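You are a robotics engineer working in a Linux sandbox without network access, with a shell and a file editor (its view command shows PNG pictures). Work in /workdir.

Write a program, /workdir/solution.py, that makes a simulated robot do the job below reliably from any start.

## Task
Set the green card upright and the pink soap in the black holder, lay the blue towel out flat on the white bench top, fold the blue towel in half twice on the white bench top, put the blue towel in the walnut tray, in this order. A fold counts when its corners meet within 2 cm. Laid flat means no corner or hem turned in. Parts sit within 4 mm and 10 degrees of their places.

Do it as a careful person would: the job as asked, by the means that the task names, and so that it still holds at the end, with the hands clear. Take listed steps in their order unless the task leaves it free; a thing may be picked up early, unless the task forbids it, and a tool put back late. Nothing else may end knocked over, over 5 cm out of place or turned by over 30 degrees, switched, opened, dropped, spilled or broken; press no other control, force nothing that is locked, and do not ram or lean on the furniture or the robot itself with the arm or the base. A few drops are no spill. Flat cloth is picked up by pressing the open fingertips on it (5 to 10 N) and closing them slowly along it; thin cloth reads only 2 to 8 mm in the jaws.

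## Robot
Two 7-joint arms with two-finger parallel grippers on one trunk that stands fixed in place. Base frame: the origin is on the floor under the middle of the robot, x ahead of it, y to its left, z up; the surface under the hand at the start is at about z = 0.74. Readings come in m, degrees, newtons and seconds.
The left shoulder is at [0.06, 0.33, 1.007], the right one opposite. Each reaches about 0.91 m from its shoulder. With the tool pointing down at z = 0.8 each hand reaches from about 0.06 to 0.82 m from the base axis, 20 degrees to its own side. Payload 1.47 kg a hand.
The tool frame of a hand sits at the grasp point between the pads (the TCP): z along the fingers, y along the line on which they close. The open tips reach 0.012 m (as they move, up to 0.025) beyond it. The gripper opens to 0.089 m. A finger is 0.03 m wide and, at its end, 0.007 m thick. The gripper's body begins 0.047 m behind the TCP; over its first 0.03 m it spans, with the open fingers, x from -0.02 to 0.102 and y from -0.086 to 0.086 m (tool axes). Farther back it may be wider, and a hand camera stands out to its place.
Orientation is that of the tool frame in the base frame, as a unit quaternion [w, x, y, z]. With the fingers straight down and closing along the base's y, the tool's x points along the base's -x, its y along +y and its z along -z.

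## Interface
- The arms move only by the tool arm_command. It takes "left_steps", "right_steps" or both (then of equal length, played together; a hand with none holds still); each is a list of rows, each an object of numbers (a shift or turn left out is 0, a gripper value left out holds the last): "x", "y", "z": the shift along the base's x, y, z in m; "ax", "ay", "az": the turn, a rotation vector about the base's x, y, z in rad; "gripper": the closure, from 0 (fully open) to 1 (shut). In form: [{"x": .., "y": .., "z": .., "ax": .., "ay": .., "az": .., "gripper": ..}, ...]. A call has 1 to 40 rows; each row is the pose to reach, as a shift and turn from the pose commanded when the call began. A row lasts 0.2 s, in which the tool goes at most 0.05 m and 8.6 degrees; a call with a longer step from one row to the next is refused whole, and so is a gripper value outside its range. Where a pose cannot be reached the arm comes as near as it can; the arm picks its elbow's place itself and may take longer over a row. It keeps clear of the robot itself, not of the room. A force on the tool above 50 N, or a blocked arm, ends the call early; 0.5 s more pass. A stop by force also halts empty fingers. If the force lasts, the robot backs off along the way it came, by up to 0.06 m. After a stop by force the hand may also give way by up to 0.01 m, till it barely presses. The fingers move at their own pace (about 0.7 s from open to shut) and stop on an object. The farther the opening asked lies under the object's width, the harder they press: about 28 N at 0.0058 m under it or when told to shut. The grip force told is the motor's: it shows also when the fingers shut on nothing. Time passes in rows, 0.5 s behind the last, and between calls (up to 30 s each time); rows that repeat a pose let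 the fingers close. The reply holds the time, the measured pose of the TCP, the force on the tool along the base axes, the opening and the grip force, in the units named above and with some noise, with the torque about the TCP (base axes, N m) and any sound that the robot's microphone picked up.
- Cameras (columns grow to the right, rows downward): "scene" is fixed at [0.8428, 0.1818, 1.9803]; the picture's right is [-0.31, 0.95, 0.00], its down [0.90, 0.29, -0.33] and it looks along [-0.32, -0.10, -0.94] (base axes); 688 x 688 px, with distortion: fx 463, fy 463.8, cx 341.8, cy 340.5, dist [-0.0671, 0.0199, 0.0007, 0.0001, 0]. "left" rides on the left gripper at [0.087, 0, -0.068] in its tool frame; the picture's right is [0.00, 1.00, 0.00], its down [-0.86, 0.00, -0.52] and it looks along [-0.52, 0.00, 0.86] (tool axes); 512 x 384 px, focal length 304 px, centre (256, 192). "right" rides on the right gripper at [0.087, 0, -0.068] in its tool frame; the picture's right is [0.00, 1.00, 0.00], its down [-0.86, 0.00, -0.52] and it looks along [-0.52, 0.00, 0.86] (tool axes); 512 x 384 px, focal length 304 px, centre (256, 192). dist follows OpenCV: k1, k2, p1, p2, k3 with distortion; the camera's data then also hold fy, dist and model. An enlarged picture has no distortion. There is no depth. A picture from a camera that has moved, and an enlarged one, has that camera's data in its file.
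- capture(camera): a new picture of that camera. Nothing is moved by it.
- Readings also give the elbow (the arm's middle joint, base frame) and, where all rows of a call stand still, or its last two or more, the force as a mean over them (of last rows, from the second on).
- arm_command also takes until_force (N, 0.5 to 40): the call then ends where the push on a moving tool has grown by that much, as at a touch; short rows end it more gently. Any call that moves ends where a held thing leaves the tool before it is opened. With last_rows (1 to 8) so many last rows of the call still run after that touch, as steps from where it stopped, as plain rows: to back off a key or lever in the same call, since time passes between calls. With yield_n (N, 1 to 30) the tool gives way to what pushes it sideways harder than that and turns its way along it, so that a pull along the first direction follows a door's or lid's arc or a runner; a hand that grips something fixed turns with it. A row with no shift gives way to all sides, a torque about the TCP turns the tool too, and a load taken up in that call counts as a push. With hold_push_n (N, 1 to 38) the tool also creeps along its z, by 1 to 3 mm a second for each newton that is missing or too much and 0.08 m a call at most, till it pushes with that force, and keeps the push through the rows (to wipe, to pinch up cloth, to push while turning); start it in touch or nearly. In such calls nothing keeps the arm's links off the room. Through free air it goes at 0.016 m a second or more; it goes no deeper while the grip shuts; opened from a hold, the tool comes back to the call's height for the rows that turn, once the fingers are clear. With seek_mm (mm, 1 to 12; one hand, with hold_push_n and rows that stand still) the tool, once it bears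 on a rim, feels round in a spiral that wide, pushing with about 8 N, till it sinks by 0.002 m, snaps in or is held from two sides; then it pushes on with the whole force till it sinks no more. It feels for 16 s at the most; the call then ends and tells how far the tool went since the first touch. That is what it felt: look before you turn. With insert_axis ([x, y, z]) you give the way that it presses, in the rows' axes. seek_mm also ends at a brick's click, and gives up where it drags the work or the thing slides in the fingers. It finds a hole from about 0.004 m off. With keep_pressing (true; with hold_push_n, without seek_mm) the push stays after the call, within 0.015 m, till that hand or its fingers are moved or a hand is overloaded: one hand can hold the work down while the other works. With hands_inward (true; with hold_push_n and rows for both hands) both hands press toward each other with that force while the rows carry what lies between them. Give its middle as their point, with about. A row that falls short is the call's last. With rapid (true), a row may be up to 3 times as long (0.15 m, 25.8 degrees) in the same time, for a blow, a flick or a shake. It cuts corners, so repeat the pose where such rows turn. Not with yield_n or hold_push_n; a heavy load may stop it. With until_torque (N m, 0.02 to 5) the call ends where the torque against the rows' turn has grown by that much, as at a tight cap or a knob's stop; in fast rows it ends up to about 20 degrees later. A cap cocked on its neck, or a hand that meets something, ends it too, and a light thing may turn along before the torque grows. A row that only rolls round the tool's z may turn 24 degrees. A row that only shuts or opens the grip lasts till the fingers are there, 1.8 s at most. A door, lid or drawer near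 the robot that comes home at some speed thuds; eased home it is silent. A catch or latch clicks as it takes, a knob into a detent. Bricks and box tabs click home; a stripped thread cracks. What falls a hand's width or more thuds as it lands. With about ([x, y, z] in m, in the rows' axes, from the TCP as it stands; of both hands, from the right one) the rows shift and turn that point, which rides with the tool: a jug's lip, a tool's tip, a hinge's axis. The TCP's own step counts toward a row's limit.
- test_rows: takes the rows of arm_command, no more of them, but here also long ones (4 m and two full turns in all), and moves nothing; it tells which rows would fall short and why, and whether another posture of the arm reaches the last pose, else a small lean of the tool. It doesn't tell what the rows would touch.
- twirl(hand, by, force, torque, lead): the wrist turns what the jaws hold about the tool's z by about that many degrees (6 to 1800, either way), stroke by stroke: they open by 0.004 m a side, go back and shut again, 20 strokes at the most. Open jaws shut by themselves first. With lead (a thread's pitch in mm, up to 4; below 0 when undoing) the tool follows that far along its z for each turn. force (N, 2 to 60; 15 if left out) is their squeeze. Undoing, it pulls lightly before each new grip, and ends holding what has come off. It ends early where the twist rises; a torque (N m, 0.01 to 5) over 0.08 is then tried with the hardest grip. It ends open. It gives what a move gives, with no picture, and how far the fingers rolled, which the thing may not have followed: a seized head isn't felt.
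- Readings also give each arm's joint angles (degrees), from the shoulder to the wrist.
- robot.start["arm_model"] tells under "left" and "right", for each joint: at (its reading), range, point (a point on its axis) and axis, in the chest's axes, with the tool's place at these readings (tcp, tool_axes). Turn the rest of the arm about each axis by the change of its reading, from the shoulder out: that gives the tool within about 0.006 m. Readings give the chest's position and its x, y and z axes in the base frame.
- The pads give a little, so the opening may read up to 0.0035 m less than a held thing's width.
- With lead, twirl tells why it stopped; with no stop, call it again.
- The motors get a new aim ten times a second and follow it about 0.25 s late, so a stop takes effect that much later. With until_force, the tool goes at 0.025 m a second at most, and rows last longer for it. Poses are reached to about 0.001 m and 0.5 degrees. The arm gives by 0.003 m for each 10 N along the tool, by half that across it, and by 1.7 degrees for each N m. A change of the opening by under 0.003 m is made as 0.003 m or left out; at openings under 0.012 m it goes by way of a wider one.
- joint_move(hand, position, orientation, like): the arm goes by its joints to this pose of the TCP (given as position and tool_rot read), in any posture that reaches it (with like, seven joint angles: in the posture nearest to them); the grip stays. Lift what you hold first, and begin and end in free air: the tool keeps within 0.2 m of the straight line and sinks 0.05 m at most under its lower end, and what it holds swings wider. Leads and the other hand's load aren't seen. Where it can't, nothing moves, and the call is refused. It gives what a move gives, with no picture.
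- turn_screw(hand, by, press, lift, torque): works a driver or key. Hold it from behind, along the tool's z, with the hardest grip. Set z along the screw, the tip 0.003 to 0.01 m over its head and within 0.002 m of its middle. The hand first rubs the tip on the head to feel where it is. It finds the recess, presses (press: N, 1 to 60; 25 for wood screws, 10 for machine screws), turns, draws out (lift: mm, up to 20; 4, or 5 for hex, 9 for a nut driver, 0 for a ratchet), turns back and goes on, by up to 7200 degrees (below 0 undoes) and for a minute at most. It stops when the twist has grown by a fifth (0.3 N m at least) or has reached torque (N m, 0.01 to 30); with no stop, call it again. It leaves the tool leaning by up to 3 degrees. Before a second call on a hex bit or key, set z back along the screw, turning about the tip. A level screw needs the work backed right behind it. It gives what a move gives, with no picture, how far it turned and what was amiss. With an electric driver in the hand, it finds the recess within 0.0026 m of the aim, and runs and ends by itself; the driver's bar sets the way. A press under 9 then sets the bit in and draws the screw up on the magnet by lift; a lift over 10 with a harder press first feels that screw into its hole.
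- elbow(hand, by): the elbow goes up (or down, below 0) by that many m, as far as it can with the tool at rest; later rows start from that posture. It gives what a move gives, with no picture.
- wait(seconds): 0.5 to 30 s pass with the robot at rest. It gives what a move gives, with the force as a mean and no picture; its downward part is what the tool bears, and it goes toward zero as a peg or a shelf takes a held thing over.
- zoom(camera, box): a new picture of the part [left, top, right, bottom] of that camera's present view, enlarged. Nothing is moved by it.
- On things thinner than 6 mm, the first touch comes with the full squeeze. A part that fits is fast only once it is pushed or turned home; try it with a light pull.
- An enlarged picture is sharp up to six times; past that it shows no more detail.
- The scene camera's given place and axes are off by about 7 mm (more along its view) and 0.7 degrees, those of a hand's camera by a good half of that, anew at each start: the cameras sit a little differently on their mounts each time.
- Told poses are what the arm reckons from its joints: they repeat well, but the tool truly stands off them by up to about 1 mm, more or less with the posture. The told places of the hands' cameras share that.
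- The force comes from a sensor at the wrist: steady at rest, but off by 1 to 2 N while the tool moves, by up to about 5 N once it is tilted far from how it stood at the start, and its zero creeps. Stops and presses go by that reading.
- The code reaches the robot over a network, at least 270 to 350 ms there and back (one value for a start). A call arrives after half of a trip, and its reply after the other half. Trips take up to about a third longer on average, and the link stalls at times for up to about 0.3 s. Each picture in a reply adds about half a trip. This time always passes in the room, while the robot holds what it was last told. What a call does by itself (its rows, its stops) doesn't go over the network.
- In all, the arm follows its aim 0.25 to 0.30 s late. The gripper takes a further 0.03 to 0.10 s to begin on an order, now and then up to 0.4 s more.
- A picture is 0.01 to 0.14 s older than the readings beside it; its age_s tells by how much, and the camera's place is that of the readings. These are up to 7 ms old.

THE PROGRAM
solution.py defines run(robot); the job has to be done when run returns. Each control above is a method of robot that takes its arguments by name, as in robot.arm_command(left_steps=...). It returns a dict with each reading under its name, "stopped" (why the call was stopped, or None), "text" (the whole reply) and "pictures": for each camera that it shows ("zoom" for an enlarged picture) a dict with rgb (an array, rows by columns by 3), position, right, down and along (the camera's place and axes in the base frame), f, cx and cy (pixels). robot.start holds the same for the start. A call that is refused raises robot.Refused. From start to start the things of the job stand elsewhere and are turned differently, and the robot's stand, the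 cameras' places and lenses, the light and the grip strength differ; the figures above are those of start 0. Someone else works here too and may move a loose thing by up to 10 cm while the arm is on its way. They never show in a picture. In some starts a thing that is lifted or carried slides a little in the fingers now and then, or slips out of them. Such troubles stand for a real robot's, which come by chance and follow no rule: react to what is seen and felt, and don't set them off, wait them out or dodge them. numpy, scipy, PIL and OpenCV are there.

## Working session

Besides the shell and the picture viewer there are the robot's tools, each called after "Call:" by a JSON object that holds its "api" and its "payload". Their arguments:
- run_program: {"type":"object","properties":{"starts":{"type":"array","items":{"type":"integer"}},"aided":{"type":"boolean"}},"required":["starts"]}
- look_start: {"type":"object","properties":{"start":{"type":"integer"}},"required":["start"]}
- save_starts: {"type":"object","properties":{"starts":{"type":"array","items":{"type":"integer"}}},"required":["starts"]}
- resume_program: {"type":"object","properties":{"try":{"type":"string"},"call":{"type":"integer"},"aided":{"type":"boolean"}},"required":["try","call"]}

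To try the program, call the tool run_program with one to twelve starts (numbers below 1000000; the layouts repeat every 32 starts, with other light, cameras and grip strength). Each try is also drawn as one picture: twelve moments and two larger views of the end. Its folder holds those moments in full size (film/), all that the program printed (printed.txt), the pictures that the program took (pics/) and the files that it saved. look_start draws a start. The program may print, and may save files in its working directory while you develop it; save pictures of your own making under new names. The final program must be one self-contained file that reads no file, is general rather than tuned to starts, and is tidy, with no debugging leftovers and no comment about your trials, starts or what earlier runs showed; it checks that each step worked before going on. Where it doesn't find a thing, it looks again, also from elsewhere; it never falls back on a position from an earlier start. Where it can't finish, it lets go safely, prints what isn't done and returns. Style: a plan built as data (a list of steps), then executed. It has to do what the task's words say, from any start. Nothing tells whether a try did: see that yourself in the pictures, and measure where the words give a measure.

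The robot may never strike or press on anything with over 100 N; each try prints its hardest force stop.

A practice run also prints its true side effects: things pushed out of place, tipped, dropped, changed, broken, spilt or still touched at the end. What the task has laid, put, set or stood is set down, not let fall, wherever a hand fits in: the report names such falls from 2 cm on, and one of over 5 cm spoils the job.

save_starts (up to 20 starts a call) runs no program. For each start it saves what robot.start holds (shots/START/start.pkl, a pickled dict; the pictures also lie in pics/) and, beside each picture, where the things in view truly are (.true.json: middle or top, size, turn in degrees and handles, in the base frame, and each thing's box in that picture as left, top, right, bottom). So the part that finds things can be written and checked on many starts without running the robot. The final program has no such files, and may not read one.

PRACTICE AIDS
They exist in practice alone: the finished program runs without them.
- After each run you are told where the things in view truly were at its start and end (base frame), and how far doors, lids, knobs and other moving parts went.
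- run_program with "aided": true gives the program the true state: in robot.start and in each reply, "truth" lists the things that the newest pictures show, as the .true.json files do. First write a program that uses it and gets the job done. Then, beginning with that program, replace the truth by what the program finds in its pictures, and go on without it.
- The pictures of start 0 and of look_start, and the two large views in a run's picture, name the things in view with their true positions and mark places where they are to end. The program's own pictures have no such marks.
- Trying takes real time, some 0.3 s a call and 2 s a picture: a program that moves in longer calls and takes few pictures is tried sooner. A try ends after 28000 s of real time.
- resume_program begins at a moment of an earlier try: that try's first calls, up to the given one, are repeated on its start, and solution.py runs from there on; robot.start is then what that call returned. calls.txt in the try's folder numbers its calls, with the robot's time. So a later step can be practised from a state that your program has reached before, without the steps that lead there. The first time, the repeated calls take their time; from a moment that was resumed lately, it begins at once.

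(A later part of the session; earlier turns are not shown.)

```bash
cd /workdir; cat dev.py; cat src/k_plan.py; cat src/g_parts.py
```

```text
import glob, os, time, json
for _f in sorted(glob.glob('/workdir/src/*.py')):
    exec(compile(open(_f).read(), _f, 'exec'), globals())
np.set_printoptions(precision=4, suppress=True, linewidth=200)
def truth(r, name):
    st = r.state if hasattr(r,'state') else r
    for t in st.get('truth') or []:
        if t['name']==name: return t
def proj(p, X):
    v=np.asarray(X)-p['position']; return np.array([p['cx']+p['f']*(v@p['right'])/(v@p['along']), p['cy']+p['f']*(v@p['down'])/(v@p['along'])])
def szoom(rig, X, half=0.25):
    p=rig.robot.start['pictures']['scene'] if 'scene' in rig.robot.start['pictures'] else None
    if p is None:
        p=rig.call('capture',camera='scene')['pictures']['scene']; rig.robot.start['pictures']['scene']=p
    u,w=proj(p,X); s=half*p['f']/((np.asarray(X)-p['position'])@p['along'])
    return rig.call('zoom',camera='scene',box=[int(max(u-s,0)),int(max(w-s,0)),int(min(u+s,688)),int(min(w+s,688))])
def log(*a):
    print(*a,file=open('log.txt','a'))
def show(rig, tag):
    s=rig.state
    log(f"[{s['clock']:.1f} rt{time.time()-T0:.0f}] {tag} {(s.get('stopped') or '')[:70]}", *[f"{h[0]}: p={rig.position(h).round(3)} F={rig.force(h)} o={rig.opening(h)}" for h in HANDS])
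T0=time.time()

def xpinch(rig, poses, force=6, opening=0.04, n=2):
    rig.move({h:[p.but(z=max(p.position[2]+0.05,0.83),opening=opening),p] for h,p in poses.items()})
    P={h:p.but(z=0.748) for h,p in poses.items()}
    rig.move({h:[p] for h,p in P.items()},speed=0.1)
    P={h:rig.pose(h) for h in poses}
    rig.play({h:[p]*3+[p.but(opening=o) for o in np.linspace(opening,0,n+1)[1:]] for h,p in P.items()},hold_push_n=force); show(rig,'pinched')
def near_heading(rig,h,pos,hd):
    az=rig.chain[h].azimuth(pos); return az+wrap(hd-az,180)
def park(rig):
    rig.move({'left':[Pose([0.25,0.55,1.0],45,opening=0.04)],'right':[Pose([0.25,-0.55,1.0],-45,opening=0.04)]})
def tc(rig):
    t=truth(rig,'blue towel'); C=np.array(t['own_corners']); log('  corners',C.tolist(),'open',t['lies_open'],'top',t['top_z'],'edges',np.linalg.norm(C-np.roll(C,-1,0),axis=1).round(3)); return C
def variant():
    n=int(open('/workdir/variant').read()); open('/workdir/variant','w').write(str(n+1)); log('variant',n); return n
def look(rig,half=0.3):
    c=truth(rig,'blue towel')['centre']; szoom(rig,c,half); return tc(rig)
def aside(rig,hands=HANDS):
    rig.move({h:[Pose([0.30,0.42*(1 if h=='left' else -1),0.95],rig.pose(h).heading,opening=0.04)] for h in hands})

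def autolean(rig,h,p):
    d=np.asarray(p)-rig.chain[h].shoulder; r=np.linalg.norm(d[:2])
    for l in np.radians(np.arange(0,62,2)):
        if math.hypot(r-0.272*math.sin(l)-0.076*math.cos(l), d[2]+0.272*math.cos(l)-0.076*math.sin(l))<0.62: break
    return unit(d[:2])*math.degrees(l)
def xfold(rig,src,dst,opening=0.04,inset=0.014,short=0.047,peak=0.35,zend=0.755,lean0=0):
    P={}; d={}
    for h in src:
        d[h]=unit(dst[h]-src[h]); p=at_height(src[h]+d[h]*inset,0.78)
        hd=near_heading(rig,h,p,angle_of(d[h])+90)
        P[h]=Pose(p,hd,direction(hd)*(lean0.get(h,0) if lean0 else 0))
    xpinch(rig,P,opening=opening)
    way={}
    for h in src:
        a=P[h].position[:2]; b=dst[h]-d[h]*short; L=np.linalg.norm(b-a)
        pts=[at_height(a+(b-a)*(0.5*(1-np.cos(t))/2+0.5*t/np.pi),0.745+(zend-0.745)*t/np.pi+peak*L*np.sin(t)) for t in np.linspace(0,np.pi,9)[1:]]
        way[h]=[P[h].but(position=q,lean=autolean(rig,h,q)) for q in pts]
    rig.move(way,speed=0.15); show(rig,'over'); look(rig,0.25)
    rig.move({h:[rig.pose(h).but(opening=0.04)]+[rig.pose(h).but(z=0.88,lean=autolean(rig,h,rig.pose(h).but(z=0.88).position))] for h in src},speed=0.2); show(rig,'released')
    aside(rig,list(src))
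def epinch(rig,h,edge,d,force,opening,tilt,gap=0.003,z=0.752,sweep=0.0):
    p=at_height(edge+d*(opening/2-gap),z); P=Pose(p,near_heading(rig,h,p,angle_of(d)+90),d*tilt)
    rig.move({h:[P.but(z=0.81,opening=opening),P]})
    rig.play({h:[P]*4+[P.but(opening=opening*(1-s),shift=at_height(d*sweep*s,0)) for s in (0.33,0.67,1)]+[P.but(opening=0,shift=at_height(d*sweep,0))]},hold_push_n=force)
    show(rig,f'pinch F{force} o{opening} t{tilt} g{gap} s{sweep}')
    return P
def fold2(rig,h,src,dst,mode,opening=0.05,F=10,short=0.06,peak=0.45,zend=0.775,endlean=0,inset=None):
    d=unit(dst-src)
    p=at_height(src+d*(inset if inset is not None else opening/2+0.002 if mode=='A' else 0.018),0.752)
    P=Pose(p,near_heading(rig,h,p,angle_of(d)+(90 if mode=='A' else 0)))
    rig.move({h:[P.but(z=0.83,opening=opening),P]})
    rig.play({h:[P]*4+[P.but(opening=opening*s) for s in (0.5,0)]},hold_push_n=F); show(rig,'pinched')
    a=p[:2]; b=dst-d*short; L=np.linalg.norm(b-a)
    ts=np.linspace(0,np.pi,9)[1:]
    pts=[at_height(a+(b-a)*(0.5*(1-np.cos(t))/2+0.5*t/np.pi),0.748+(zend-0.748)*t/np.pi+peak*L*np.sin(t)) for t in ts]
    rig.move({h:[P.but(position=q,lean=autolean(rig,h,q)-d*endlean*t/np.pi) for q,t in zip(pts,ts)]},speed=0.15); show(rig,'over'); rig.call('capture',camera=h); tc(rig)
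    Q=rig.pose(h)
    rig.move({h:[Q.but(opening=0.06),Q.but(z=0.88,lean=autolean(rig,h,Q.but(z=0.88).position))]},speed=0.2)
    aside(rig,[h])

def hzoom(rig,h,X,half):
    A=rig.tool(h).axes; pos=rig.tool(h).origin+A@[0.087,0,-0.068]
    p=dict(position=pos,right=A@[0,1,0],down=A@[-0.857,0,-0.515],along=A@[-0.515,0,0.857],f=304,cx=256,cy=192)
    u,w=proj(p,X); s=half*304/((np.asarray(X)-pos)@p['along'])
    u=np.clip(u,s,512-s); w=np.clip(w,0.75*s,384-0.75*s)
    return rig.call('zoom',camera=h,box=[int(u-s),int(w-0.75*s),int(u+s),int(w+0.75*s)])

def spread(C):
    return np.linalg.norm(C[:,None,:2]-C[None,:,:2],axis=2).max().round(4)
def press_close(rig,P,F,op):
    Q={h:rig.pose(h) for h in P}
    rig.play({h:[q]*5+[q.but(opening=op*s) for s in (0.75,0.5,0.25,0)] for h,q in Q.items()},hold_push_n=F); show(rig,'pinched')
def arc(a,b,z0,z1,peak,n=8):
    L=np.linalg.norm(b-a); ts=np.linspace(0,np.pi,n+1)[1:]
    return [at_height(a+(b-a)*(0.5*(1-np.cos(t))/2+0.5*t/np.pi),z0+(z1-z0)*t/np.pi+peak*L*np.sin(t)) for t in ts], ts/np.pi
def rot2(a): return np.array([[np.cos(np.radians(a)),-np.sin(np.radians(a))],[np.sin(np.radians(a)),np.cos(np.radians(a))]])
def offs(rig,ref):
    t=truth(rig,'blue towel'); C=np.array(t['own_corners'])[:,:2]; Q=np.array(t['corners'])[:,:2]
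    E=Q-np.roll(Q,1,0); a=np.degrees(np.angle(np.sum(np.linalg.norm(E,axis=1)*np.exp(4j*np.arctan2(E[:,1],E[:,0]))))/4); a=ref+wrap(a-ref,90)
    o=(C-C.mean(0))@rot2(a)*1000
    log('  offs',o.round(0).astype(int).tolist(),'ang',round(a),'spread',spread(C),'open',t['lies_open'],'top',t['top_z'],'centre',t['centre']); return o
def apinch(rig,P,d,op,w,F,n=8):
    Q={h:rig.pose(h) for h in P}; D={h:at_height(d[h] if isinstance(d,dict) else d,0) for h in P}
    rig.play({h:[q]*6+[q.but(opening=op-(op-w)*s,shift=D[h]*(op-w)*s/2) for s in np.linspace(0,1,n+1)[1:]]+[q.but(opening=0,shift=D[h]*(op-w)/2)] for h,q in Q.items()},hold_push_n=F); show(rig,'pinched')
def fit(rig,h,p): return p.but(lean=autolean(rig,h,p.position),opening=p.opening)
def home(rig,hands=HANDS):
    for h in hands:
        s=1 if h=='left' else -1
        P=Pose([0.30,0.52*s,1.0],38*s); q=rig.chain[h].solve(P.tcp,P.axes)
        x,y,z,w=Rotation.from_matrix(P.axes).as_quat()
        try: rig.call('joint_move',hand=h,position=P.tcp.tolist(),orientation=[w,x,y,z],like=np.degrees(q).tolist())
        except rig.robot.Refused as e: log('refused',e)
        log('home',h,rig.state['clock'],rig.joints(h),rig.state['stopped'])

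import pickle, traceback
_call=Rig.call
def _counted(self,control,**a):
    r=_call(self,control,**a); self.n=getattr(self,'n',0)+1
    if control=='arm_command' and ('short' in r['text'] or 'not reach' in r['text']): log('   TEXT',self.n,r['text'][:300].replace('\n',' '))
    return r
Rig.call=_counted
SHAPES={s.name:s for s in (HOLDER,CARD,SOAP,TRAY)}
def checkpoint(st,tag='',extra=None):
    n=st.rig.n; log(f'[{st.rig.state["clock"]:.0f} rt{time.time()-T0:.0f}] CK {n} {tag}')
    pickle.dump(dict(n=n,pics=st.pics,mount={h:(f.origin,f.axes) for h,f in st.eyes.mount.items()},cast=st.eyes.cast,offset=st.eyes.offset,low=st.bench.low,
        things={s.name:(f.origin,f.axes) for s,f in st.things.items()},held={h:(s.name,g.origin,g.axes) for h,(s,g) in st.held.items()},clutter=st.clutter,heap=st.heap,extra=extra,clock=st.rig.state['clock'],tcp=st.rig.tool('left').origin),open(f'ck_{n}.pkl','wb'))
def station(robot):
    if robot.start['clock']<0.01:
        st=_Station(robot); st.pics=robot.start['pictures']; st.extra=None; return st,True
    for f in sorted(glob.glob('/workdir/runs/*/ck_*.pkl'),reverse=True):
        if f.split('/')[3].split('_start')[1].split('_')[0]!=os.getcwd().split('_start')[1].split('_')[0]: continue
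        d=pickle.load(open(f,'rb'))
        if (CK in f if CK else -0.6<robot.start['clock']-d['clock']<7 and np.linalg.norm(d['tcp']-robot.start['left_position'])<0.003): break
    else: raise Exception('no checkpoint %s'%robot.start['clock'])
    log('resumed',f)
    robot.start['pictures']=d['pics']; st=_Station(robot); st.gauged=set(HANDS); st.pics=d['pics']; st.rig.n=d['n']
    st.eyes.mount={h:Frame(*v) for h,v in d['mount'].items()}; st.eyes.cast=d['cast']; st.eyes.offset=d['offset']; st.bench.low=d['low']
    st.things={SHAPES[n]:Frame(*v) for n,v in d['things'].items()}; st.held={h:(SHAPES[n],Frame(o,a)) for h,(n,o,a) in d['held'].items()}
    st.clutter=d['clutter']; st.heap=d['heap']; st.extra=d['extra']; return st,False
def load(run,n,cam=None):
    f=glob.glob(f'/workdir/runs/{run}/pics/{n:03d}_*.json'); f=[x for x in f if 'true' not in x][0]; p=json.load(open(f)); p['rgb']=cv2.imread(f[:-5]+'.png')[...,::-1]
    v=View(p); ck=sorted(glob.glob(f'/workdir/runs/{run}/ck_*.pkl')) or sorted(glob.glob(f'/workdir/runs/*_start{run.split("start")[1]}/ck_*.pkl'))
    if ck:
        d=pickle.load(open(ck[-1],'rb')); cam=cam or ('scene' if v.position[2]>1.6 else 'left'); v.cast=d['cast'][cam]
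        v.position=v.position+(d['offset'][cam] if cam=='scene' else (v.axes@d['mount'][cam][1].T)@d['offset'][cam])
        v.bench=Bench.__new__(Bench); v.bench.low=d['low']
    return v
def dev_parts(F,hand,part,holder):
    T={t['name']:t for t in F.rig.state.get('truth') or []}; tool=F.rig.tool(hand); g=F.station.held[hand][1]
    if part.shape.name in T and HOLDER.name in T:
        log('   err(tool axes) held',((tool@g).outward(UP*part.shape.size[2]/2)-T[part.shape.name]['centre'])@tool.axes*1000,'holder',(holder.origin+UP*0.015-T[HOLDER.name]['centre'])@tool.axes*1000)
def dev_draw(v,O,C=None,size=400,z=TOP+0.005):
    im=np.ascontiguousarray(O.grid.from_above(v,z)[0][...,::-1]); im=np.clip(im*(200/max(np.percentile(im,90),60)),0,255).astype(np.uint8); im[~O.seen]//=2
    k=size/im.shape[0]; im=cv2.resize(im,None,fx=k,fy=k,interpolation=cv2.INTER_AREA)
    P=lambda p: tuple(np.round(O.grid.index(p)*k).astype(int).tolist())
    for c in O.corners[:5]:
        if c.doubt>7: continue
        col=(0,200,0) if c.doubt<2 else (0,165,255)
        for e,l in zip(c.edges,c.lengths): cv2.line(im,P(c.tip),P(c.tip+e*min(l,0.08)),col,1,cv2.LINE_AA)
        cv2.putText(im,'%.1f'%c.doubt,tuple(np.add(P(c.tip),-c.inward*16+[-12,4]).astype(int).tolist()),0,0.45,(0,0,255),1,cv2.LINE_AA)
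    if C is not None:
        for i,c in enumerate(C): cv2.putText(im,str(i),tuple(np.add(P(c),(-4,4)).tolist()),0,0.4,(0,255,255),1,cv2.LINE_AA)
    return im
def dev_truth(c):
    t=truth(c.rig,'blue towel'); return (np.array(t['own_corners']),t['lies_open']) if t and 'own_corners' in t else (None,None)
def dev_outline(c,view,O):
    C,op=dev_truth(c); n=c.rig.n
    cv2.imwrite(f'o_{n:03d}.png',dev_draw(view,O,C))
    log(f'[{c.rig.state["clock"]:.0f} rt{time.time()-T0:.0f}] look {n} area {O.area/LENGTH/WIDTH:.2f} open {op}',*['| %.1f %s'%(k.doubt,'' if C is None else '#%d d%.0f'%(np.linalg.norm(C[:,:2]-k.tip,axis=1).argmin(),1000*np.linalg.norm(C[:,:2]-k.tip,axis=1).min())) for k in O.corners[:4] if k.doubt<6])
def dev_corner(c,hand,view,O,corner,near):
    C,op=dev_truth(c); n=c.rig.n
    cv2.imwrite(f'c_{n:03d}.png',dev_draw(view,O,C,250))
    if not near: return log('  close',n,hand,'none')
    k=near[0]; log('  close',n,hand,'doubt %.1f moved'%k.doubt,((k.tip-corner.tip)*1000).round(),'' if C is None else '#%d d%.1f'%(np.linalg.norm(C[:,:2]-k.tip,axis=1).argmin(),1000*np.linalg.norm(C[:,:2]-k.tip,axis=1).min()))
def dev_fold(F,tag):
    if tag=='down': F.rig.call('capture',camera=max(F.cloth.holding,key=lambda h:F.rig.position(h)[0]))
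    t=truth(F.rig,'blue towel')
    if not t or 'own_corners' not in t: return
    C=np.array(t['own_corners']); R=rot2(F.cloth.yaw); Z=((C[:,2]-TOP)*1000).round().astype(int).tolist(); C=C[:,:2]
    if spread(C)>0.15:
        out=[]
        for a,b in((0,3),(1,2)):
            lo,hi=(a,b) if Z[a]<Z[b] else (b,a); out.append((((C[lo]@R)[1]),((C[hi]-C[lo])@R*1000).round().astype(int).tolist()))
        log(f'[{F.rig.state["clock"]:.0f} rt{time.time()-T0:.0f}]',tag,'top-base L,R',[o[1] for o in sorted(out,reverse=True)],'z',Z,'open',t['lies_open'])
    else:
        o=np.array(getattr(F,'order',np.argsort(Z))); log(f'[{F.rig.state["clock"]:.0f} rt{time.time()-T0:.0f}]',tag,'layers',((C[o]-C[o[0]])@R*1000).round().astype(int).tolist(),'z',np.array(Z)[o].tolist(),'#',o.tolist(),'SPREAD %.1f'%(spread(C)*1000),'open',t['lies_open'],'top',t['top_z'])
def dev_sheet(F,z,tag):
    K=F.sheet(z); T=np.array([k.tip for k in K]); log('  sides',(np.linalg.norm(T-np.roll(T,-1,0),axis=1)*1000).round(),'yaw %.0f'%F.yaw,T.mean(0).round(3)); dev_fold(F,tag)
X=dict(sweep=0.021,op=0.05,F=8,inset=0.017,tilt=14,end=0,short=0.063,z=0.06,comb=None,nearer=0.005,ahead=0.02,peak=0.35,speed=0.16,first=[np.linspace(0.1, 0.7, 6)],legs=((0.8,0.9,1.0),(1.0,)),top=0.08,tgap=0.008,tF=10,ttilt=14,zc=0.09,lc=14,th=0.015,more=0,path=[(0.15,0.09,14),(0.07,0.09,14),(0,0.03,14)])
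def vary(V):
    v=V[variant()%len(V)]; X.update(v); log(v)
def dev_side(F,hand='right'):
    rig=F.rig; t=truth(rig,'blue towel'); C=np.array(t['own_corners']).mean(0); way=direction(F.cloth.yaw)
    rig.travel({hand:Pose(at_height(C[:2]-across(way)*0.05+way*0.0,TOP+0.07),F.cloth.yaw,opening=0.089)})
    rig.call('capture',camera=hand); rig.rise([hand],TOP+0.14)

_Station=Station
def Station(robot): return station(robot)[0]
BEGIN=None; CK=None
def dev_begin(st,c):
    e=st.extra
    if isinstance(e,dict): c.centre,c.yaw=e['centre'],e['yaw']
    return BEGIN if BEGIN is not None else e['index'] if isinstance(e,dict) else 0
STOP_AT=None; MAXT=1500; MAXBACK=1; _seen=[]
def dev_step(st,c,index,step):
    checkpoint(st,'STEP %d %s'%(index,step.words[:34]),dict(index=index,centre=c.centre,yaw=c.yaw))
    _seen.append(index); back=sum(b<a for a,b in zip(_seen,_seen[1:]))
    if index==STOP_AT or back>MAXBACK or st.rig.state['clock']-st.rig.robot.start['clock']>MAXT: log('STOPPED'); raise Stop()
_run=run
def run(robot):
    try: _run(robot)
    except Stop: pass
def dev_dump(F,tag,view,**k):
    d={a:getattr(view,a) for a in ('rgb','position','axes','focal','centre','dist','size','clear','cast')}
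< truncated lines 217-321 >
... builds_on_last: bool = False
    lasts: Callable = None


def plan(fitter, spreader, folder):
    return [Step("get ready", fitter.station.prepare, fitter.station.ready, 3),
            Step("set the green card upright in the black holder", partial(fitter.place, CARD_PART),
                 partial(fitter.seated, CARD_PART), 5, lasts=partial(fitter.in_holder, CARD_PART)),
            Step("set the pink soap in the black holder", partial(fitter.place, SOAP_PART),
                 partial(fitter.seated, SOAP_PART), 5, lasts=partial(fitter.in_holder, SOAP_PART)),
            Step("lay the blue towel out flat", spreader.spread, spreader.lies_flat, 20),
            Step("fold the blue towel in half", folder.first_fold, folder.folded_once, 7, builds_on_last=True),
            Step("fold the blue towel in half again", folder.second_fold, folder.folded_twice, 6, builds_on_last=True),
            Step("put the blue towel in the walnut tray", folder.put_away, folder.in_tray, 6, builds_on_last=True)]


def attempt(action):
    """What an action returns, or None where it went wrong."""
    try:
        return action()
    except Exception as trouble:
        log('TROUBLE', trouble if isinstance(trouble, Trouble) else traceback.format_exc())  # DEV
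        print("trouble:", trouble)
        return None


def execute(steps, station, cloth):
    """Works through the steps, going back as far as a failure has undone them. Returns those that are left."""
    index, tries = 0, [0] * len(steps)
    index = dev_begin(station, cloth)  # DEV
    while index < len(steps) and tries[index] < steps[index].tries:
        step = steps[index]
        tries[index] += 1
        dev_step(station, cloth, index, step)  # DEV
        attempt(step.act)
        attempt(cloth.put_down)
        attempt(station.survey)
        if attempt(step.check):
            index += 1
        else:
            log('FAILED', step.words)  # DEV
            while steps[index].builds_on_last and not attempt(steps[index - 1].check):
                index -= 1
        index = next((i for i, done in enumerate(steps[:index]) if done.lasts and not attempt(done.lasts)), index)
    return steps[index:]


def run(robot):
    station = Station(robot)
    fitter, cloth = Fitter(station), Cloth(station)
    left = execute(plan(fitter, Spreader(cloth), Folder(cloth)), station, cloth)
    for action in (fitter.put_back, cloth.put_down, station.park):
        attempt(action)
    dev_end(station, cloth, left)  # DEV
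    for step in left:
        print("not done:", step.words)


# ---------------------------------------------------------------- the card and the soap

class Part:
    """A thing that goes into the holder, and how it is handled."""

    def __init__(self, shape, seat, sink, leeway, grasp_height, turns, spare, feel):
        self.shape, self.seat, self.sink, self.leeway = shape, seat, sink, leeway
        self.grasp_height, self.turns, self.spare, self.feel = grasp_height, turns, spare, feel

    def width(self, turn_by):
        return self.shape.size[0 if turn_by % 180 else 1]


CARD_PART = Part(CARD, Holder.SLOT, sink=0.014, leeway=(0.0025, 0.004, 0.004), grasp_height=0.048, turns=(0, 180),
                 spare=0.02, feel=[(0, 0), (0, 1.2), (0, -1.2), (0, 2.4), (0, -2.4)])
SOAP_PART = Part(SOAP, Holder.RECESS, sink=0.0055, leeway=(0.004, 0.007, 0.004), grasp_height=0.0035,
                 turns=(90, 270, 0, 180), spare=0.013, feel=[(0, 0), (0, 0), (0, 1.5), (0, -1.5), (1.5, 0), (-1.5, 0)])


class Fitter:
    """Sets parts into the holder."""

    def __init__(self, station):
        self.station, self.rig, self.eyes = station, station.rig, station.eyes
        self.trued, self.depth_error = set(), 0.0
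        self.taken_from, self.off_middle = None, 0.0

    def choose_hand(self, part):
        if self.station.held:
            return next(iter(self.station.held))
        places = [self.station.where(shape).origin for shape in (part.shape, HOLDER)]
        reach = {h: max(np.linalg.norm((p - self.rig.chain[h].shoulder)[:2]) for p in places) for h in HANDS}
        return "left" if reach["left"] < max(0.69, reach["right"]) else "right"

    def awkwardness(self, hand, pose, opening, obstacles):
        roll = abs(self.rig.roll(hand, pose))
        return roll / 180 + 5 * (roll > 170) + 1000 * max(0.0, 0.006 - pose.clearance(obstacles, opening))

    def grasp(self, hand, part, frame):
        """The best pose in which to take a part, and by how much it is turned against the part."""
        obstacles = self.station.obstacles([part.shape]) if part.shape is SOAP else []
        options = []
        for turn_by in part.turns:
            opening = part.width(turn_by) + part.spare
            pose = Pose(frame.outward(UP * part.grasp_height), frame.yaw + turn_by, opening=opening)
            pose = self.rig.leaning(hand, pose)
            uneven = opening * abs(pose.axes[2, 1])
            cost = self.awkwardness(hand, pose, opening, obstacles) + 2 * (turn_by not in part.turns[:2]) + 500 * uneven
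            options.append((cost, turn_by, pose.but(UP * max(0.0, uneven / 2 - 0.003), opening=opening)))
        return min(options, key=lambda option: option[:2])[1:]

    def take(self, hand, part, lift=0.03):
        """Grips and lifts a part. Returns whether this grasp will do for setting it in."""
        def hover(frame):
            height = max(frame.origin[2] + part.shape.size[2] + 0.03, TOP + 0.09)
            return self.grasp(hand, part, frame)[1].but(z=height, opening=0.075)

        frame = self.station.home_in(hand, part.shape, hover)
        turn_by, pose = self.grasp(hand, part, frame)
        above = pose.but(z=frame.origin[2] + part.shape.size[2] + 0.008, opening=pose.opening)
        self.rig.go({hand: self.rig.route(hand, above.but(z=self.rig.position(hand)[2], opening=pose.opening), 0) + [above]}, 0.12)
        if self.rig.move({hand: [pose]}, 0.025, until_force=6):
            raise Trouble(f"the fingers met something beside the {part.shape.name}")
        self.rig.play({hand: [pose.but(opening=part.width(turn_by) + gap) for gap in (0.009, 0.005)]
                       + [pose.but(opening=max(0.0, part.width(turn_by) - 0.008))] * 3})
        upright = Pose(UP * (pose.position[2] - frame.origin[2]), turn_by,
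                       (pose.lean @ direction(pose.heading)) * direction(turn_by))
        self.station.held[hand], self.depth_error = (part.shape, upright.tool.inverse()), 0.0
        self.taken_from = part, frame
        self.measure_grip(hand, part)
        if part.shape is SOAP:
            self.depth_error = self.station.held[hand][1].origin[2] - upright.tool.inverse().origin[2]
            self.station.held[hand] = part.shape, upright.tool.inverse()
        self.rig.go({hand: [self.rig.leaning(hand, pose.but(UP * lift))]}, 0.06)
        del self.station.things[part.shape]
        return turn_by in part.turns[:2]

    def lose(self, hand, part):
        """Opens the empty fingers and takes them up."""
        del self.station.held[hand]
        self.station.things.pop(part.shape, None)
        self.rig.grip({hand: part.width(0) + part.spare})
        self.rig.rise([hand], TOP + 0.11)
        raise Trouble(f"the {part.shape.name} is not in the hand")

    def measure_grip(self, hand, part):
        """Sees anew how a part sits between the fingers."""
        if self.rig.opening(hand) < min(part.shape.size[:2]) - 0.005:
            self.lose(hand, part)
        tool = self.rig.tool(hand)
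        expected = tool @ self.station.held[hand][1]
        view = self.eyes.look(hand, part.shape.corners(expected, 0.012))
        if part.shape is SOAP:
            view.clear[:] = 1
        frame, share = part.shape.fit(view, expected, part.shape.colour(view), (0.004, 0.004, 0.002, 0.02, 0.02, 0.005))
        log('in hand', share, (tool.inverse() @ frame).origin * 1000, np.degrees(turn_vector(expected.axes.T @ frame.axes)))  # DEV
        if not np.any(part.shape.colour(view) > 0.5):
            self.lose(hand, part)
        if share < 0.3:
            raise Trouble(f"the {part.shape.name} does not sit well in the hand")
        self.station.held[hand] = part.shape, Frame(-UP * self.depth_error, np.eye(3)) @ tool.inverse() @ frame

    def seating(self, hand, part, holder):
        """The pose of the hand that puts the held part in its seat."""
        def cost(pose):
            if part.shape is CARD:
                return self.awkwardness(hand, pose, 0.0, [])
            return self.awkwardness(hand, pose, 0.0, []) + 2 * (direction(pose.heading) @ holder.axes[:2, 1] > 0)

        grip = self.station.held[hand][1]
        return min((Pose.of(holder @ Frame.level(part.seat, yaw) @ grip.inverse()) for yaw in (0, 180)), key=cost)

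    def lower(self, hand, pose, height):
        """Lowers a held part, gently from that height above a pose on. Returns how far above the pose it ends."""
        start = pose.but(UP * height)
        self.rig.go({hand: [pose.but(z=self.rig.position(hand)[2]), start, start]}, 0.08)
        self.rig.go({hand: [start]})
        self.rig.move({hand: [pose.but(UP * -0.002)]}, 0.008, until_force=3.5)
        log('lowered', (self.rig.position(hand) - pose.position) * 1000, self.rig.force(hand), str(self.rig.state['stopped'])[:20])  # DEV
        return self.rig.position(hand)[2] - pose.position[2]

    def release(self, hand, part, frame):
        pose, width = self.rig.pose(hand), self.rig.opening(hand)
        self.rig.play({hand: [pose.but(opening=width + share * part.spare) for share in (0.3, 0.6, 1.0, 1.0)]})
        del self.station.held[hand]
        self.station.things[part.shape] = frame
        self.rig.go({hand: [self.rig.leaning(hand, pose.but(z=TOP + 0.11))]}, 0.12)

    def set_down(self, hand, part, frame):
        pose = Pose.of(frame @ self.station.held[hand][1].inverse())
        self.rig.travel({hand: pose.but(UP * 0.03)}, TOP + 0.13)
        self.lower(hand, pose, part.sink + 0.001)
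        self.release(hand, part, frame)

    def set_aside(self, hand, part):
        """Puts a held part down where the hand can take it from any side."""
        yaw = (self.rig.tool(hand) @ self.station.held[hand][1]).yaw
        self.set_down(hand, part, Frame.level(at_height(self.station.free_spots(hand, 0.1)[0], TOP), yaw))

    def put_back(self):
        """Returns a part that is still in a hand to where it was taken."""
        for hand in list(self.station.held):
            self.set_down(hand, *self.taken_from)

    def true_up(self, hand):
        """Corrects the hand camera's distance from the fingertips by what two opposite views of the holder disagree in."""
        line = unit(Eyes.FINGERTIPS.mean(0) - self.eyes.mount[hand].origin)
        for _ in range(3):
            places, drifts = [], []
            for roll in (-80, 80) if self.rig.roll(hand, self.rig.pose(hand)) < 0 else (80, -80):
                def hover(at):
                    heading = self.rig.chain[hand].azimuth(at.origin) + roll
                    return self.rig.leaning(hand, Pose(at_height(at.origin, TOP + 0.11), heading, opening=MAX_OPENING))

                places.append(self.station.home_in(hand, HOLDER, hover).outward(Holder.RECESS))
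                ray, shift = places[-1] - self.station.last_view.position, self.rig.tool(hand).axes @ line
                drifts.append(shift - ray * shift[2] / ray[2])
            gap, drift = places[1] - places[0], drifts[0] - drifts[1]
            distance = gap @ drift / (drift @ drift)
            log('true up', distance * 1000, (distance * drift - gap) * 1000)  # DEV
            if abs(distance) < 0.012 and np.linalg.norm(distance * drift - gap) < 0.004:
                self.eyes.offset[hand] = self.eyes.offset[hand] + distance * line
                self.trued.add(hand)
                return

    def slide_card(self, hand):
        """Shifts the card along the slot by as much as it was seen to be off."""
        seat = self.station.things[HOLDER] @ Frame.level(Holder.SLOT, 0)
        error, self.off_middle = self.off_middle * seat.axes[:, 0], 0.0
        self.take(hand, CARD_PART, lift=0.004)
        self.lower(hand, self.rig.pose(hand).but(-error - UP * 0.004), 0.004)
        self.release(hand, CARD_PART, seat)

    def place(self, part):
        if any(load is not part.shape for load, _ in self.station.held.values()):
            self.put_back()
        hand = self.choose_hand(part)
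        if hand not in self.station.held:
            if hand not in self.trued:
                self.true_up(hand)
            if part.shape is CARD and self.in_holder(part):
                return self.slide_card(hand)
            if not self.take(hand, part):
                self.set_aside(hand, part)
                self.take(hand, part)
        for offset in part.feel:
            holder = self.station.home_in(hand, HOLDER, lambda at: self.seating(hand, part, at).but(z=TOP + 0.1))
            self.measure_grip(hand, part)
            dev_parts(self, hand, part, holder)  # DEV
            pose = self.seating(hand, part, holder).but(holder.axes[:, :2] @ offset / 1000)
            if self.lower(hand, pose, part.sink + 0.004) < 0.55 * part.sink:
                return self.release(hand, part, holder @ Frame.level(part.seat, 0))
            self.rig.go({hand: [pose.but(z=TOP + 0.1)]}, 0.08)
        raise Trouble(f"the {part.shape.name} does not go into the holder")

    def in_holder(self, part):
        return self.station.level(part.shape) == TOP + part.seat[2]

    def seated(self, part):
        """Whether a hand's camera shows the part in its seat."""
        station, hand = self.station, self.choose_hand(part)
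        if not self.in_holder(part):
            return False

        def hover(holder):
            poses = [Pose(at_height(holder.outward(part.seat), TOP + 0.125), holder.yaw + turn_by, opening=MAX_OPENING)
                     for turn_by in (-90, -65, -115)]
            return self.rig.leaning(hand, next(p for p in poses if abs(self.rig.roll(hand, p)) < 168))

        seat = station.home_in(hand, HOLDER, hover) @ Frame.level(part.seat, 0)
        view = self.eyes.look(hand, part.shape.corners(seat, 0.02))
        shape, play = (SLOTTED_CARD, 0.02) if part.shape is CARD else (SUNK_SOAP, 0.003)
        frame, share = shape.fit(view, seat, shape.colour(view), (0.01, 0.003, 0.002, play, 0.03, 0.1))
        middle = seat.inward(frame.outward(UP * shape.bounds[1, 2] / 2)) - UP * shape.bounds[1, 2] / 2
        log('seated', part.shape.name, share, middle * 1000, frame.tilt, wrap(frame.yaw - seat.yaw))  # DEV
        if share < 0.5:
            del station.things[part.shape]
            return False
        station.things[part.shape] = Frame.level(at_height(frame.origin, seat.origin[2]), frame.yaw)
        self.off_middle = middle[0]
        return np.all(np.abs(middle) < part.leeway) and frame.tilt < 7.5 and abs(wrap(frame.yaw - seat.yaw)) < 7
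```

```bash
cd /workdir; cat src/a_base.py src/b_rig.py
```

```text
import math
from copy import copy
from functools import cached_property, partial
from itertools import cycle, product, takewhile
from typing import Callable, NamedTuple

import cv2
import numpy as np
from scipy import ndimage, optimize
from scipy.spatial import KDTree, distance_matrix
from scipy.spatial.transform import Rotation

HANDS = ("left", "right")
UP = np.array([0.0, 0.0, 1.0])
MAX_OPENING = 0.089
TIPS = 0.025
TOP = 0.74


# ---------------------------------------------------------------- geometry

def other(hand):
    return HANDS[1 - HANDS.index(hand)]


def unit(v):
    v = np.asarray(v, float)
    return v / max(np.linalg.norm(v), 1e-12)


def wrap(angle, period=360.0):
    return (angle + period / 2) % period - period / 2


def direction(angle):
    return np.array([math.cos(math.radians(angle)), math.sin(math.radians(angle))])


def angle_of(v):
    return math.degrees(math.atan2(v[1], v[0]))


def across(v):
    return np.array([-v[1], v[0]])


def at_height(xy, z):
    return np.array([xy[0], xy[1], z], float)


def turn(vector):
    return cv2.Rodrigues(np.asarray(vector, float))[0]


def turn_vector(matrix):
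    return Rotation.from_matrix(matrix).as_rotvec()


def tool_axes(heading, lean=(0.0, 0.0)):
    """Fingers down with the camera side towards `heading`, then the tips swung along `lean` (degrees)."""
    x = at_height(direction(heading), 0.0)
    upright = np.column_stack([x, np.cross(-UP, x), -UP])
    return turn(np.radians([lean[1], -lean[0], 0.0])) @ upright


def tip_reach(opening):
    """How far the fingertips stand beyond the tool point."""
    return TIPS - 0.013 * (opening / MAX_OPENING) ** 2


def box_corners(box):
    return np.array(list(product(*np.transpose(box))))


class Frame:
    """A place with three axes."""

    def __init__(self, origin, axes):
        self.origin, self.axes = np.array(origin, float), np.array(axes, float)

    @classmethod
    def level(cls, origin, yaw):
        return cls(origin, turn(UP * math.radians(yaw)))

    @property
    def yaw(self):
        return angle_of(self.axes[:, 0])

    @property
    def tilt(self):
        return math.degrees(math.acos(min(1.0, abs(self.axes[2, 2]))))

    def outward(self, points):
        return np.asarray(points, float) @ self.axes.T + self.origin

    def inward(self, points):
        return (np.asarray(points, float) - self.origin) @ self.axes

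    def inverse(self):
        return Frame(self.inward(np.zeros(3)), self.axes.T)

    def __matmul__(self, other):
        return Frame(self.outward(other.origin), self.axes @ other.axes)


class Chain:
    """Kinematics of one arm."""

    def __init__(self, model, chest, chest_axes):
        frame = np.array(chest_axes, float).T
        self.zero = np.radians(model["at"])
        self.limits = np.radians(model["range"])
        self.points = np.array(model["point"]) @ frame.T + chest
        self.axes = np.array([unit(frame @ a) for a in model["axis"]])
        self.tcp = frame @ model["tcp"] + chest
        self.tool = Rotation.from_matrix(frame @ np.array(model["tool_axes"]).T).as_matrix()
        self.shoulder = self.points[0]
        self.spin = np.sign(self.axes[0][2])

    def forward(self, q):
        rot, shift = np.eye(3), np.zeros(3)
        points, axes = np.empty((7, 3)), np.empty((7, 3))
        for i in range(7):
            points[i], axes[i] = rot @ self.points[i] + shift, rot @ self.axes[i]
            step = turn(axes[i] * (q[i] - self.zero[i]))
            rot, shift = step @ rot, step @ (shift - points[i]) + points[i]
        return rot @ self.tcp + shift, rot @ self.tool, points, axes

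    def azimuth(self, position):
        return angle_of(np.asarray(position)[:2] - self.shoulder[:2])

    def overreach(self, tips, leans):
        """By how much fingertips at a place are too far for the arm, or too near, with each of these leans of the fingers."""
        leans = np.radians(leans)
        size = np.linalg.norm(leans, axis=-1, keepdims=True)
        offset = tips - self.shoulder
        along = np.concatenate([leans * np.sinc(size / np.pi), -np.cos(size)], -1) @ offset
        wrist = np.hypot(along - 0.272, np.sqrt(offset @ offset - along ** 2) - 0.076)
        return np.abs(wrist - np.clip(wrist, 0.21, 0.625))

    def solve(self, position, axes, seed=None):
        """Elbow-up joint angles for a pose, or None."""
        if seed is None:
            azimuth = self.azimuth(position)
            roll = self.spin * wrap(azimuth - angle_of(axes[:, 0]))
            seed = np.radians([self.spin * azimuth, 20.0, 0.0, 100.0, 0.0, 80.0, roll])
        q = np.array(seed, float)
        for _ in range(40):
            tcp, tool, points, joint_axes = self.forward(q)
            error = np.r_[position - tcp, 0.3 * cv2.Rodrigues(axes @ tool.T)[0].ravel(), -0.02 * q[2]]
            if np.linalg.norm(error[:6]) < 3e-4 and abs(q[2]) < 0.02:
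                return q
            jacobian = np.vstack([np.cross(joint_axes, tcp - points).T, 0.3 * joint_axes.T, 0.02 * np.eye(7)[2]])
            step = np.linalg.solve(jacobian.T @ jacobian + 1e-5 * np.eye(7), jacobian.T @ error)
            q = np.clip(q + step * min(1.0, 0.4 / np.abs(step).max()), self.limits[:, 0] + 0.05, self.limits[:, 1] - 0.05)
            q[3] = max(q[3], math.radians(32.0))
        return None


# ---------------------------------------------------------------- the robot

class Trouble(Exception):
    """A step did not go as planned."""


class Pose:
    """A hand's place: where its shut fingertips are, the heading of its camera side, the fingers' lean, the opening."""

    BALLS = np.array([(0.0, 0.0, 0.0, 0.03), (0.0, -0.03, -0.05, 0.03), (0.0, 0.03, -0.05, 0.03), (0.085, 0.0, -0.07, 0.03),
                      (0.0, 0.0, -0.1, 0.05), (0.0, 0.0, -0.17, 0.055), (0.0, 0.0, -0.24, 0.06)])

    def __init__(self, position, heading, lean=(0.0, 0.0), opening=None):
        self.position = np.array(position, float)
        self.heading = float(heading)
        self.lean = np.array(lean, float)
        self.opening = opening

    @classmethod
    def of(cls, tool):
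        fingers = tool.axes[:, 2]
        lean = unit(fingers[:2]) * math.degrees(math.atan2(np.linalg.norm(fingers[:2]), -fingers[2]))
        upright = turn(np.radians([-lean[1], lean[0], 0.0])) @ tool.axes
        return cls(tool.origin + TIPS * fingers, angle_of(upright[:, 0]), lean)

    @cached_property
    def axes(self):
        return tool_axes(self.heading, self.lean)

    @property
    def tcp(self):
        return self.position - TIPS * self.axes[:, 2]

    @property
    def tool(self):
        return Frame(self.tcp, self.axes)

    def but(self, shift=(0.0, 0.0, 0.0), z=None, **changes):
        fields = dict(position=self.position, heading=self.heading, lean=self.lean, opening=None)
        fields.update(changes)
        pose = Pose(**fields)
        pose.position += shift
        if z is not None:
            pose.position[2] = z
        return pose

    def clearance(self, points, opening):
        """The least distance from the hand, with its camera, to these points."""
        if not len(points):
            return 1.0
        local, half = self.tool.inward(points), opening / 2
        local[:, 1] = np.abs(local[:, 1])
        parts = np.array([[(-0.016, 0.0, -0.03), (0.016, half + 0.012, tip_reach(opening))],
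                          [(-0.02, 0.0, -0.2), (0.02, half + 0.042, -0.022)],
                          [(-0.04, 0.0, -0.2), (0.105, 0.045, -0.047)]])
        outside = np.maximum(parts[:, :1] - local, local - parts[:, 1:])
        return float((np.linalg.norm(np.maximum(outside, 0), axis=2) + np.minimum(outside.max(2), 0)).min())


class Rig:
    """The robot's calls, with its newest readings."""

    def __init__(self, robot):
        self.robot = robot
        self.state = dict(robot.start)
        chest = np.array(self.state["chest position"], float)
        self.chain = {h: Chain(robot.start["arm_model"][h], chest, self.state["chest axes"]) for h in HANDS}

    def call(self, control, **arguments):
        reply = getattr(self.robot, control)(**arguments)
        self.state.update(reply)
        return reply

    def tool(self, hand):
        w, x, y, z = self.state[hand + "_tool_rot"]
        return Frame(self.state[hand + "_position"], Rotation.from_quat([x, y, z, w]).as_matrix())

    def pose(self, hand):
        return Pose.of(self.tool(hand))

    def position(self, hand):
        return self.pose(hand).position

    def opening(self, hand):
        return self.state[hand + "_opening"]

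    def force(self, hand):
        return np.array(self.state[hand + "_ft_force"], float)

    def joints(self, hand):
        return np.array(self.state[hand + "_joint angles"], float)

    def solids(self, hand):
        """Sets of points whose hulls hold the arm's links, the hand and its camera."""
        joints, tool = self.chain[hand].forward(np.radians(self.joints(hand)))[2], self.tool(hand)
        ball = 0.068 * np.array([unit(way) for way in product((-1, 0, 1), repeat=3)])
        line = [joints[0], joints[3], joints[4], joints[5], joints[6], tool.outward(UP * -0.14)]
        links = [np.vstack([a + ball, b + ball]) for a, b in zip(line, line[1:])]
        parts = [[(-0.02, -0.03, -0.05), (0.02, 0.03, TIPS)], [(-0.04, -0.065, -0.14), (0.04, 0.065, -0.03)],
                 [(0.0, -0.025, -0.1), (0.115, 0.025, -0.045)]]
        return links + [tool.outward(box_corners(part)) for part in parts]

    def roll(self, hand, pose):
        """The wrist's turn away from its middle."""
        return wrap(pose.heading - self.chain[hand].azimuth(pose.position))

    def leaning(self, hand, pose, line=None):
        """The pose with the fingers swung out or in, along `line` if given, as far as the arm needs to reach it."""
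        outward = unit((pose.position - self.chain[hand].shoulder)[:2])
        way = outward if line is None else line * np.copysign(1.0, line @ outward)
        leans = pose.lean + np.outer(sorted(range(55, -26, -1), key=abs), way)
        return pose.but(lean=leans[np.argmin(self.chain[hand].overreach(pose.position, leans))], opening=pose.opening)

    def gap(self, poses, forearms=True):
        """The room between the arms, with these hands at these poses and any other where it is."""
        balls = []
        for hand, chain in self.chain.items():
            pose = poses.get(hand) or self.pose(hand)
            balls.append(np.column_stack([pose.tool.outward(Pose.BALLS[:, :3]), Pose.BALLS[:, 3]]))
            joints = chain.solve(pose.tcp, pose.axes) if forearms else None
            if joints is not None:
                elbow, wrist = chain.forward(joints)[2][[3, 5]]
                balls[-1] = np.vstack([balls[-1], np.insert(np.linspace(elbow, wrist, 8), 3, 0.06, axis=1)])
        return (distance_matrix(balls[0][:, :3], balls[1][:, :3]) - balls[0][:, 3:] - balls[1][:, 3]).min()

    def between(self, hand, a, b, share):
        """The pose part way from a to b, with the wrist turning the way that its range allows."""
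        chain = self.chain[hand]
        sweep = wrap(chain.azimuth(b.position) - chain.azimuth(a.position)) + self.roll(hand, b) - self.roll(hand, a)
        return Pose(a.position + share * (b.position - a.position), a.heading + share * sweep,
                    a.lean + share * (b.lean - a.lean), b.opening)

    def sample(self, paths, speed):
        """Poses one row apart along the hands' paths."""
        last = {h: self.pose(h) for h in paths}
        rows = {h: [] for h in paths}
        for leg in range(max(len(p) for p in paths.values())):
            goals = {h: p[min(leg, len(p) - 1)] for h, p in paths.items()}
            count = 1
            for h, goal in goals.items():
                half = self.between(h, last[h], goal, 0.5)
                spin = 2 * math.hypot(half.heading - last[h].heading, np.linalg.norm(half.lean - last[h].lean))
                shift = np.linalg.norm(goal.position - last[h].position) + TIPS * math.radians(spin) * 0.5
                count = max(count, math.ceil(shift / min(0.2 * speed, 0.045)), math.ceil(spin / 7.5))
            for h, goal in goals.items():
                rows[h] += [self.between(h, last[h], goal, (i + 1) / count) for i in range(count)]
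            last = goals
        return rows

    @staticmethod
    def row(pose, tool):
        values = np.r_[pose.tcp - tool.origin, turn_vector(pose.axes @ tool.axes.T)]
        row = dict(zip(("x", "y", "z", "ax", "ay", "az"), values.tolist()))
        if pose.opening is not None:
            row["gripper"] = float(np.clip(1.0 - pose.opening / MAX_OPENING, 0.0, 1.0))
        return row

    def miss(self, hand, pose):
        """How far the hand is from a pose, in rows."""
        tool = self.tool(hand)
        spin = np.degrees(np.linalg.norm(turn_vector(pose.axes @ tool.axes.T)))
        return max(np.linalg.norm(pose.tcp - tool.origin) / 0.05, spin / 8.6)

    def play(self, rows, **options):
        """Sends poses as rows, in as few calls as may be. Returns why the arms stopped, or None."""
        rows = {h: list(poses) for h, poses in rows.items()}
        while all(rows.values()):
            gap = max(self.miss(h, poses[0]) for h, poses in rows.items())
            if gap > 1.8:
                return "an arm fell short"
            steps = {}
            for h, poses in rows.items():
                if gap > 0.98:
                    poses.insert(0, self.between(h, self.pose(h), poses[0], 0.5))
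                tool = self.tool(h)
                near = takewhile(lambda p: np.linalg.norm(turn_vector(p.axes @ tool.axes.T)) < 2.8, poses[:40])
                steps[h] = [self.row(pose, tool) for pose in near]
            count = min(len(s) for s in steps.values())
            reply = self.call("arm_command", **{h + "_steps": s[:count] for h, s in steps.items()}, **options)
            if reply["stopped"]:
                return reply["stopped"]
            rows = {h: poses[count:] for h, poses in rows.items()}
        return None

    def move(self, paths, speed=0.235, **options):
        rows = self.sample(paths, speed)
        room = min(self.gap(dict(zip(rows, poses)), False) for poses in zip(*rows.values()))
        if room < min(0.005, self.gap({}, False) - 0.002):
            return "the hands would meet"
        return self.play(rows, **options)

    def go(self, paths, speed=0.235):
        """A move that has to arrive."""
        stopped = self.move(paths, speed)
        if stopped or any(self.miss(h, path[-1]) > 0.4 for h, path in paths.items()):
            raise Trouble(stopped or "an arm fell short")

    def route(self, hand, goal, height):
        """Up to a safe height, over, and down to the goal."""
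        start, goal = self.pose(hand), self.leaning(hand, goal)
        if np.linalg.norm((goal.position - start.position)[:2]) < 0.012 and abs(wrap(goal.heading - start.heading)) < 6:
            return [goal] * 3
        return [self.leaning(hand, start.but(z=max(height, start.position[2]))),
                self.leaning(hand, goal.but(z=max(height, goal.position[2]), opening=goal.opening)), goal]

    def travel(self, goals, height=TOP + 0.13):
        self.go({h: self.route(h, goal, height) for h, goal in goals.items()})

    def grip(self, openings):
        self.play({h: [self.pose(h).but(opening=opening)] for h, opening in openings.items()})

    def rise(self, hands, z, speed=0.18):
        low = [h for h in hands if self.position(h)[2] < z - 0.005]
        if low:
            self.play(self.sample({h: [self.leaning(h, self.pose(h).but(z=z))] for h in low}, speed))

    def raise_elbows(self, hands):
        for hand in hands:
            if abs(np.sin(np.radians(self.joints(hand)[1:3])).prod()) > 0.22:
                self.call("elbow", hand=hand, by=0.3)

    def unwind(self, hand, pose):
        """Goes to a pose by the joints, ending with the elbow up."""
        self.rise([hand], TOP + 0.18)
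        if self.position(hand)[2] < TOP + 0.14:
            raise Trouble(f"the {hand} hand cannot rise")
        joints = self.chain[hand].solve(pose.tcp, pose.axes)
        x, y, z, w = Rotation.from_matrix(pose.axes).as_quat().tolist()
        try:
            self.call("joint_move", hand=hand, position=pose.tcp.tolist(), orientation=[w, x, y, z],
                      like=np.degrees(joints).tolist())
        except self.robot.Refused:
            self.move({hand: [pose]})
```

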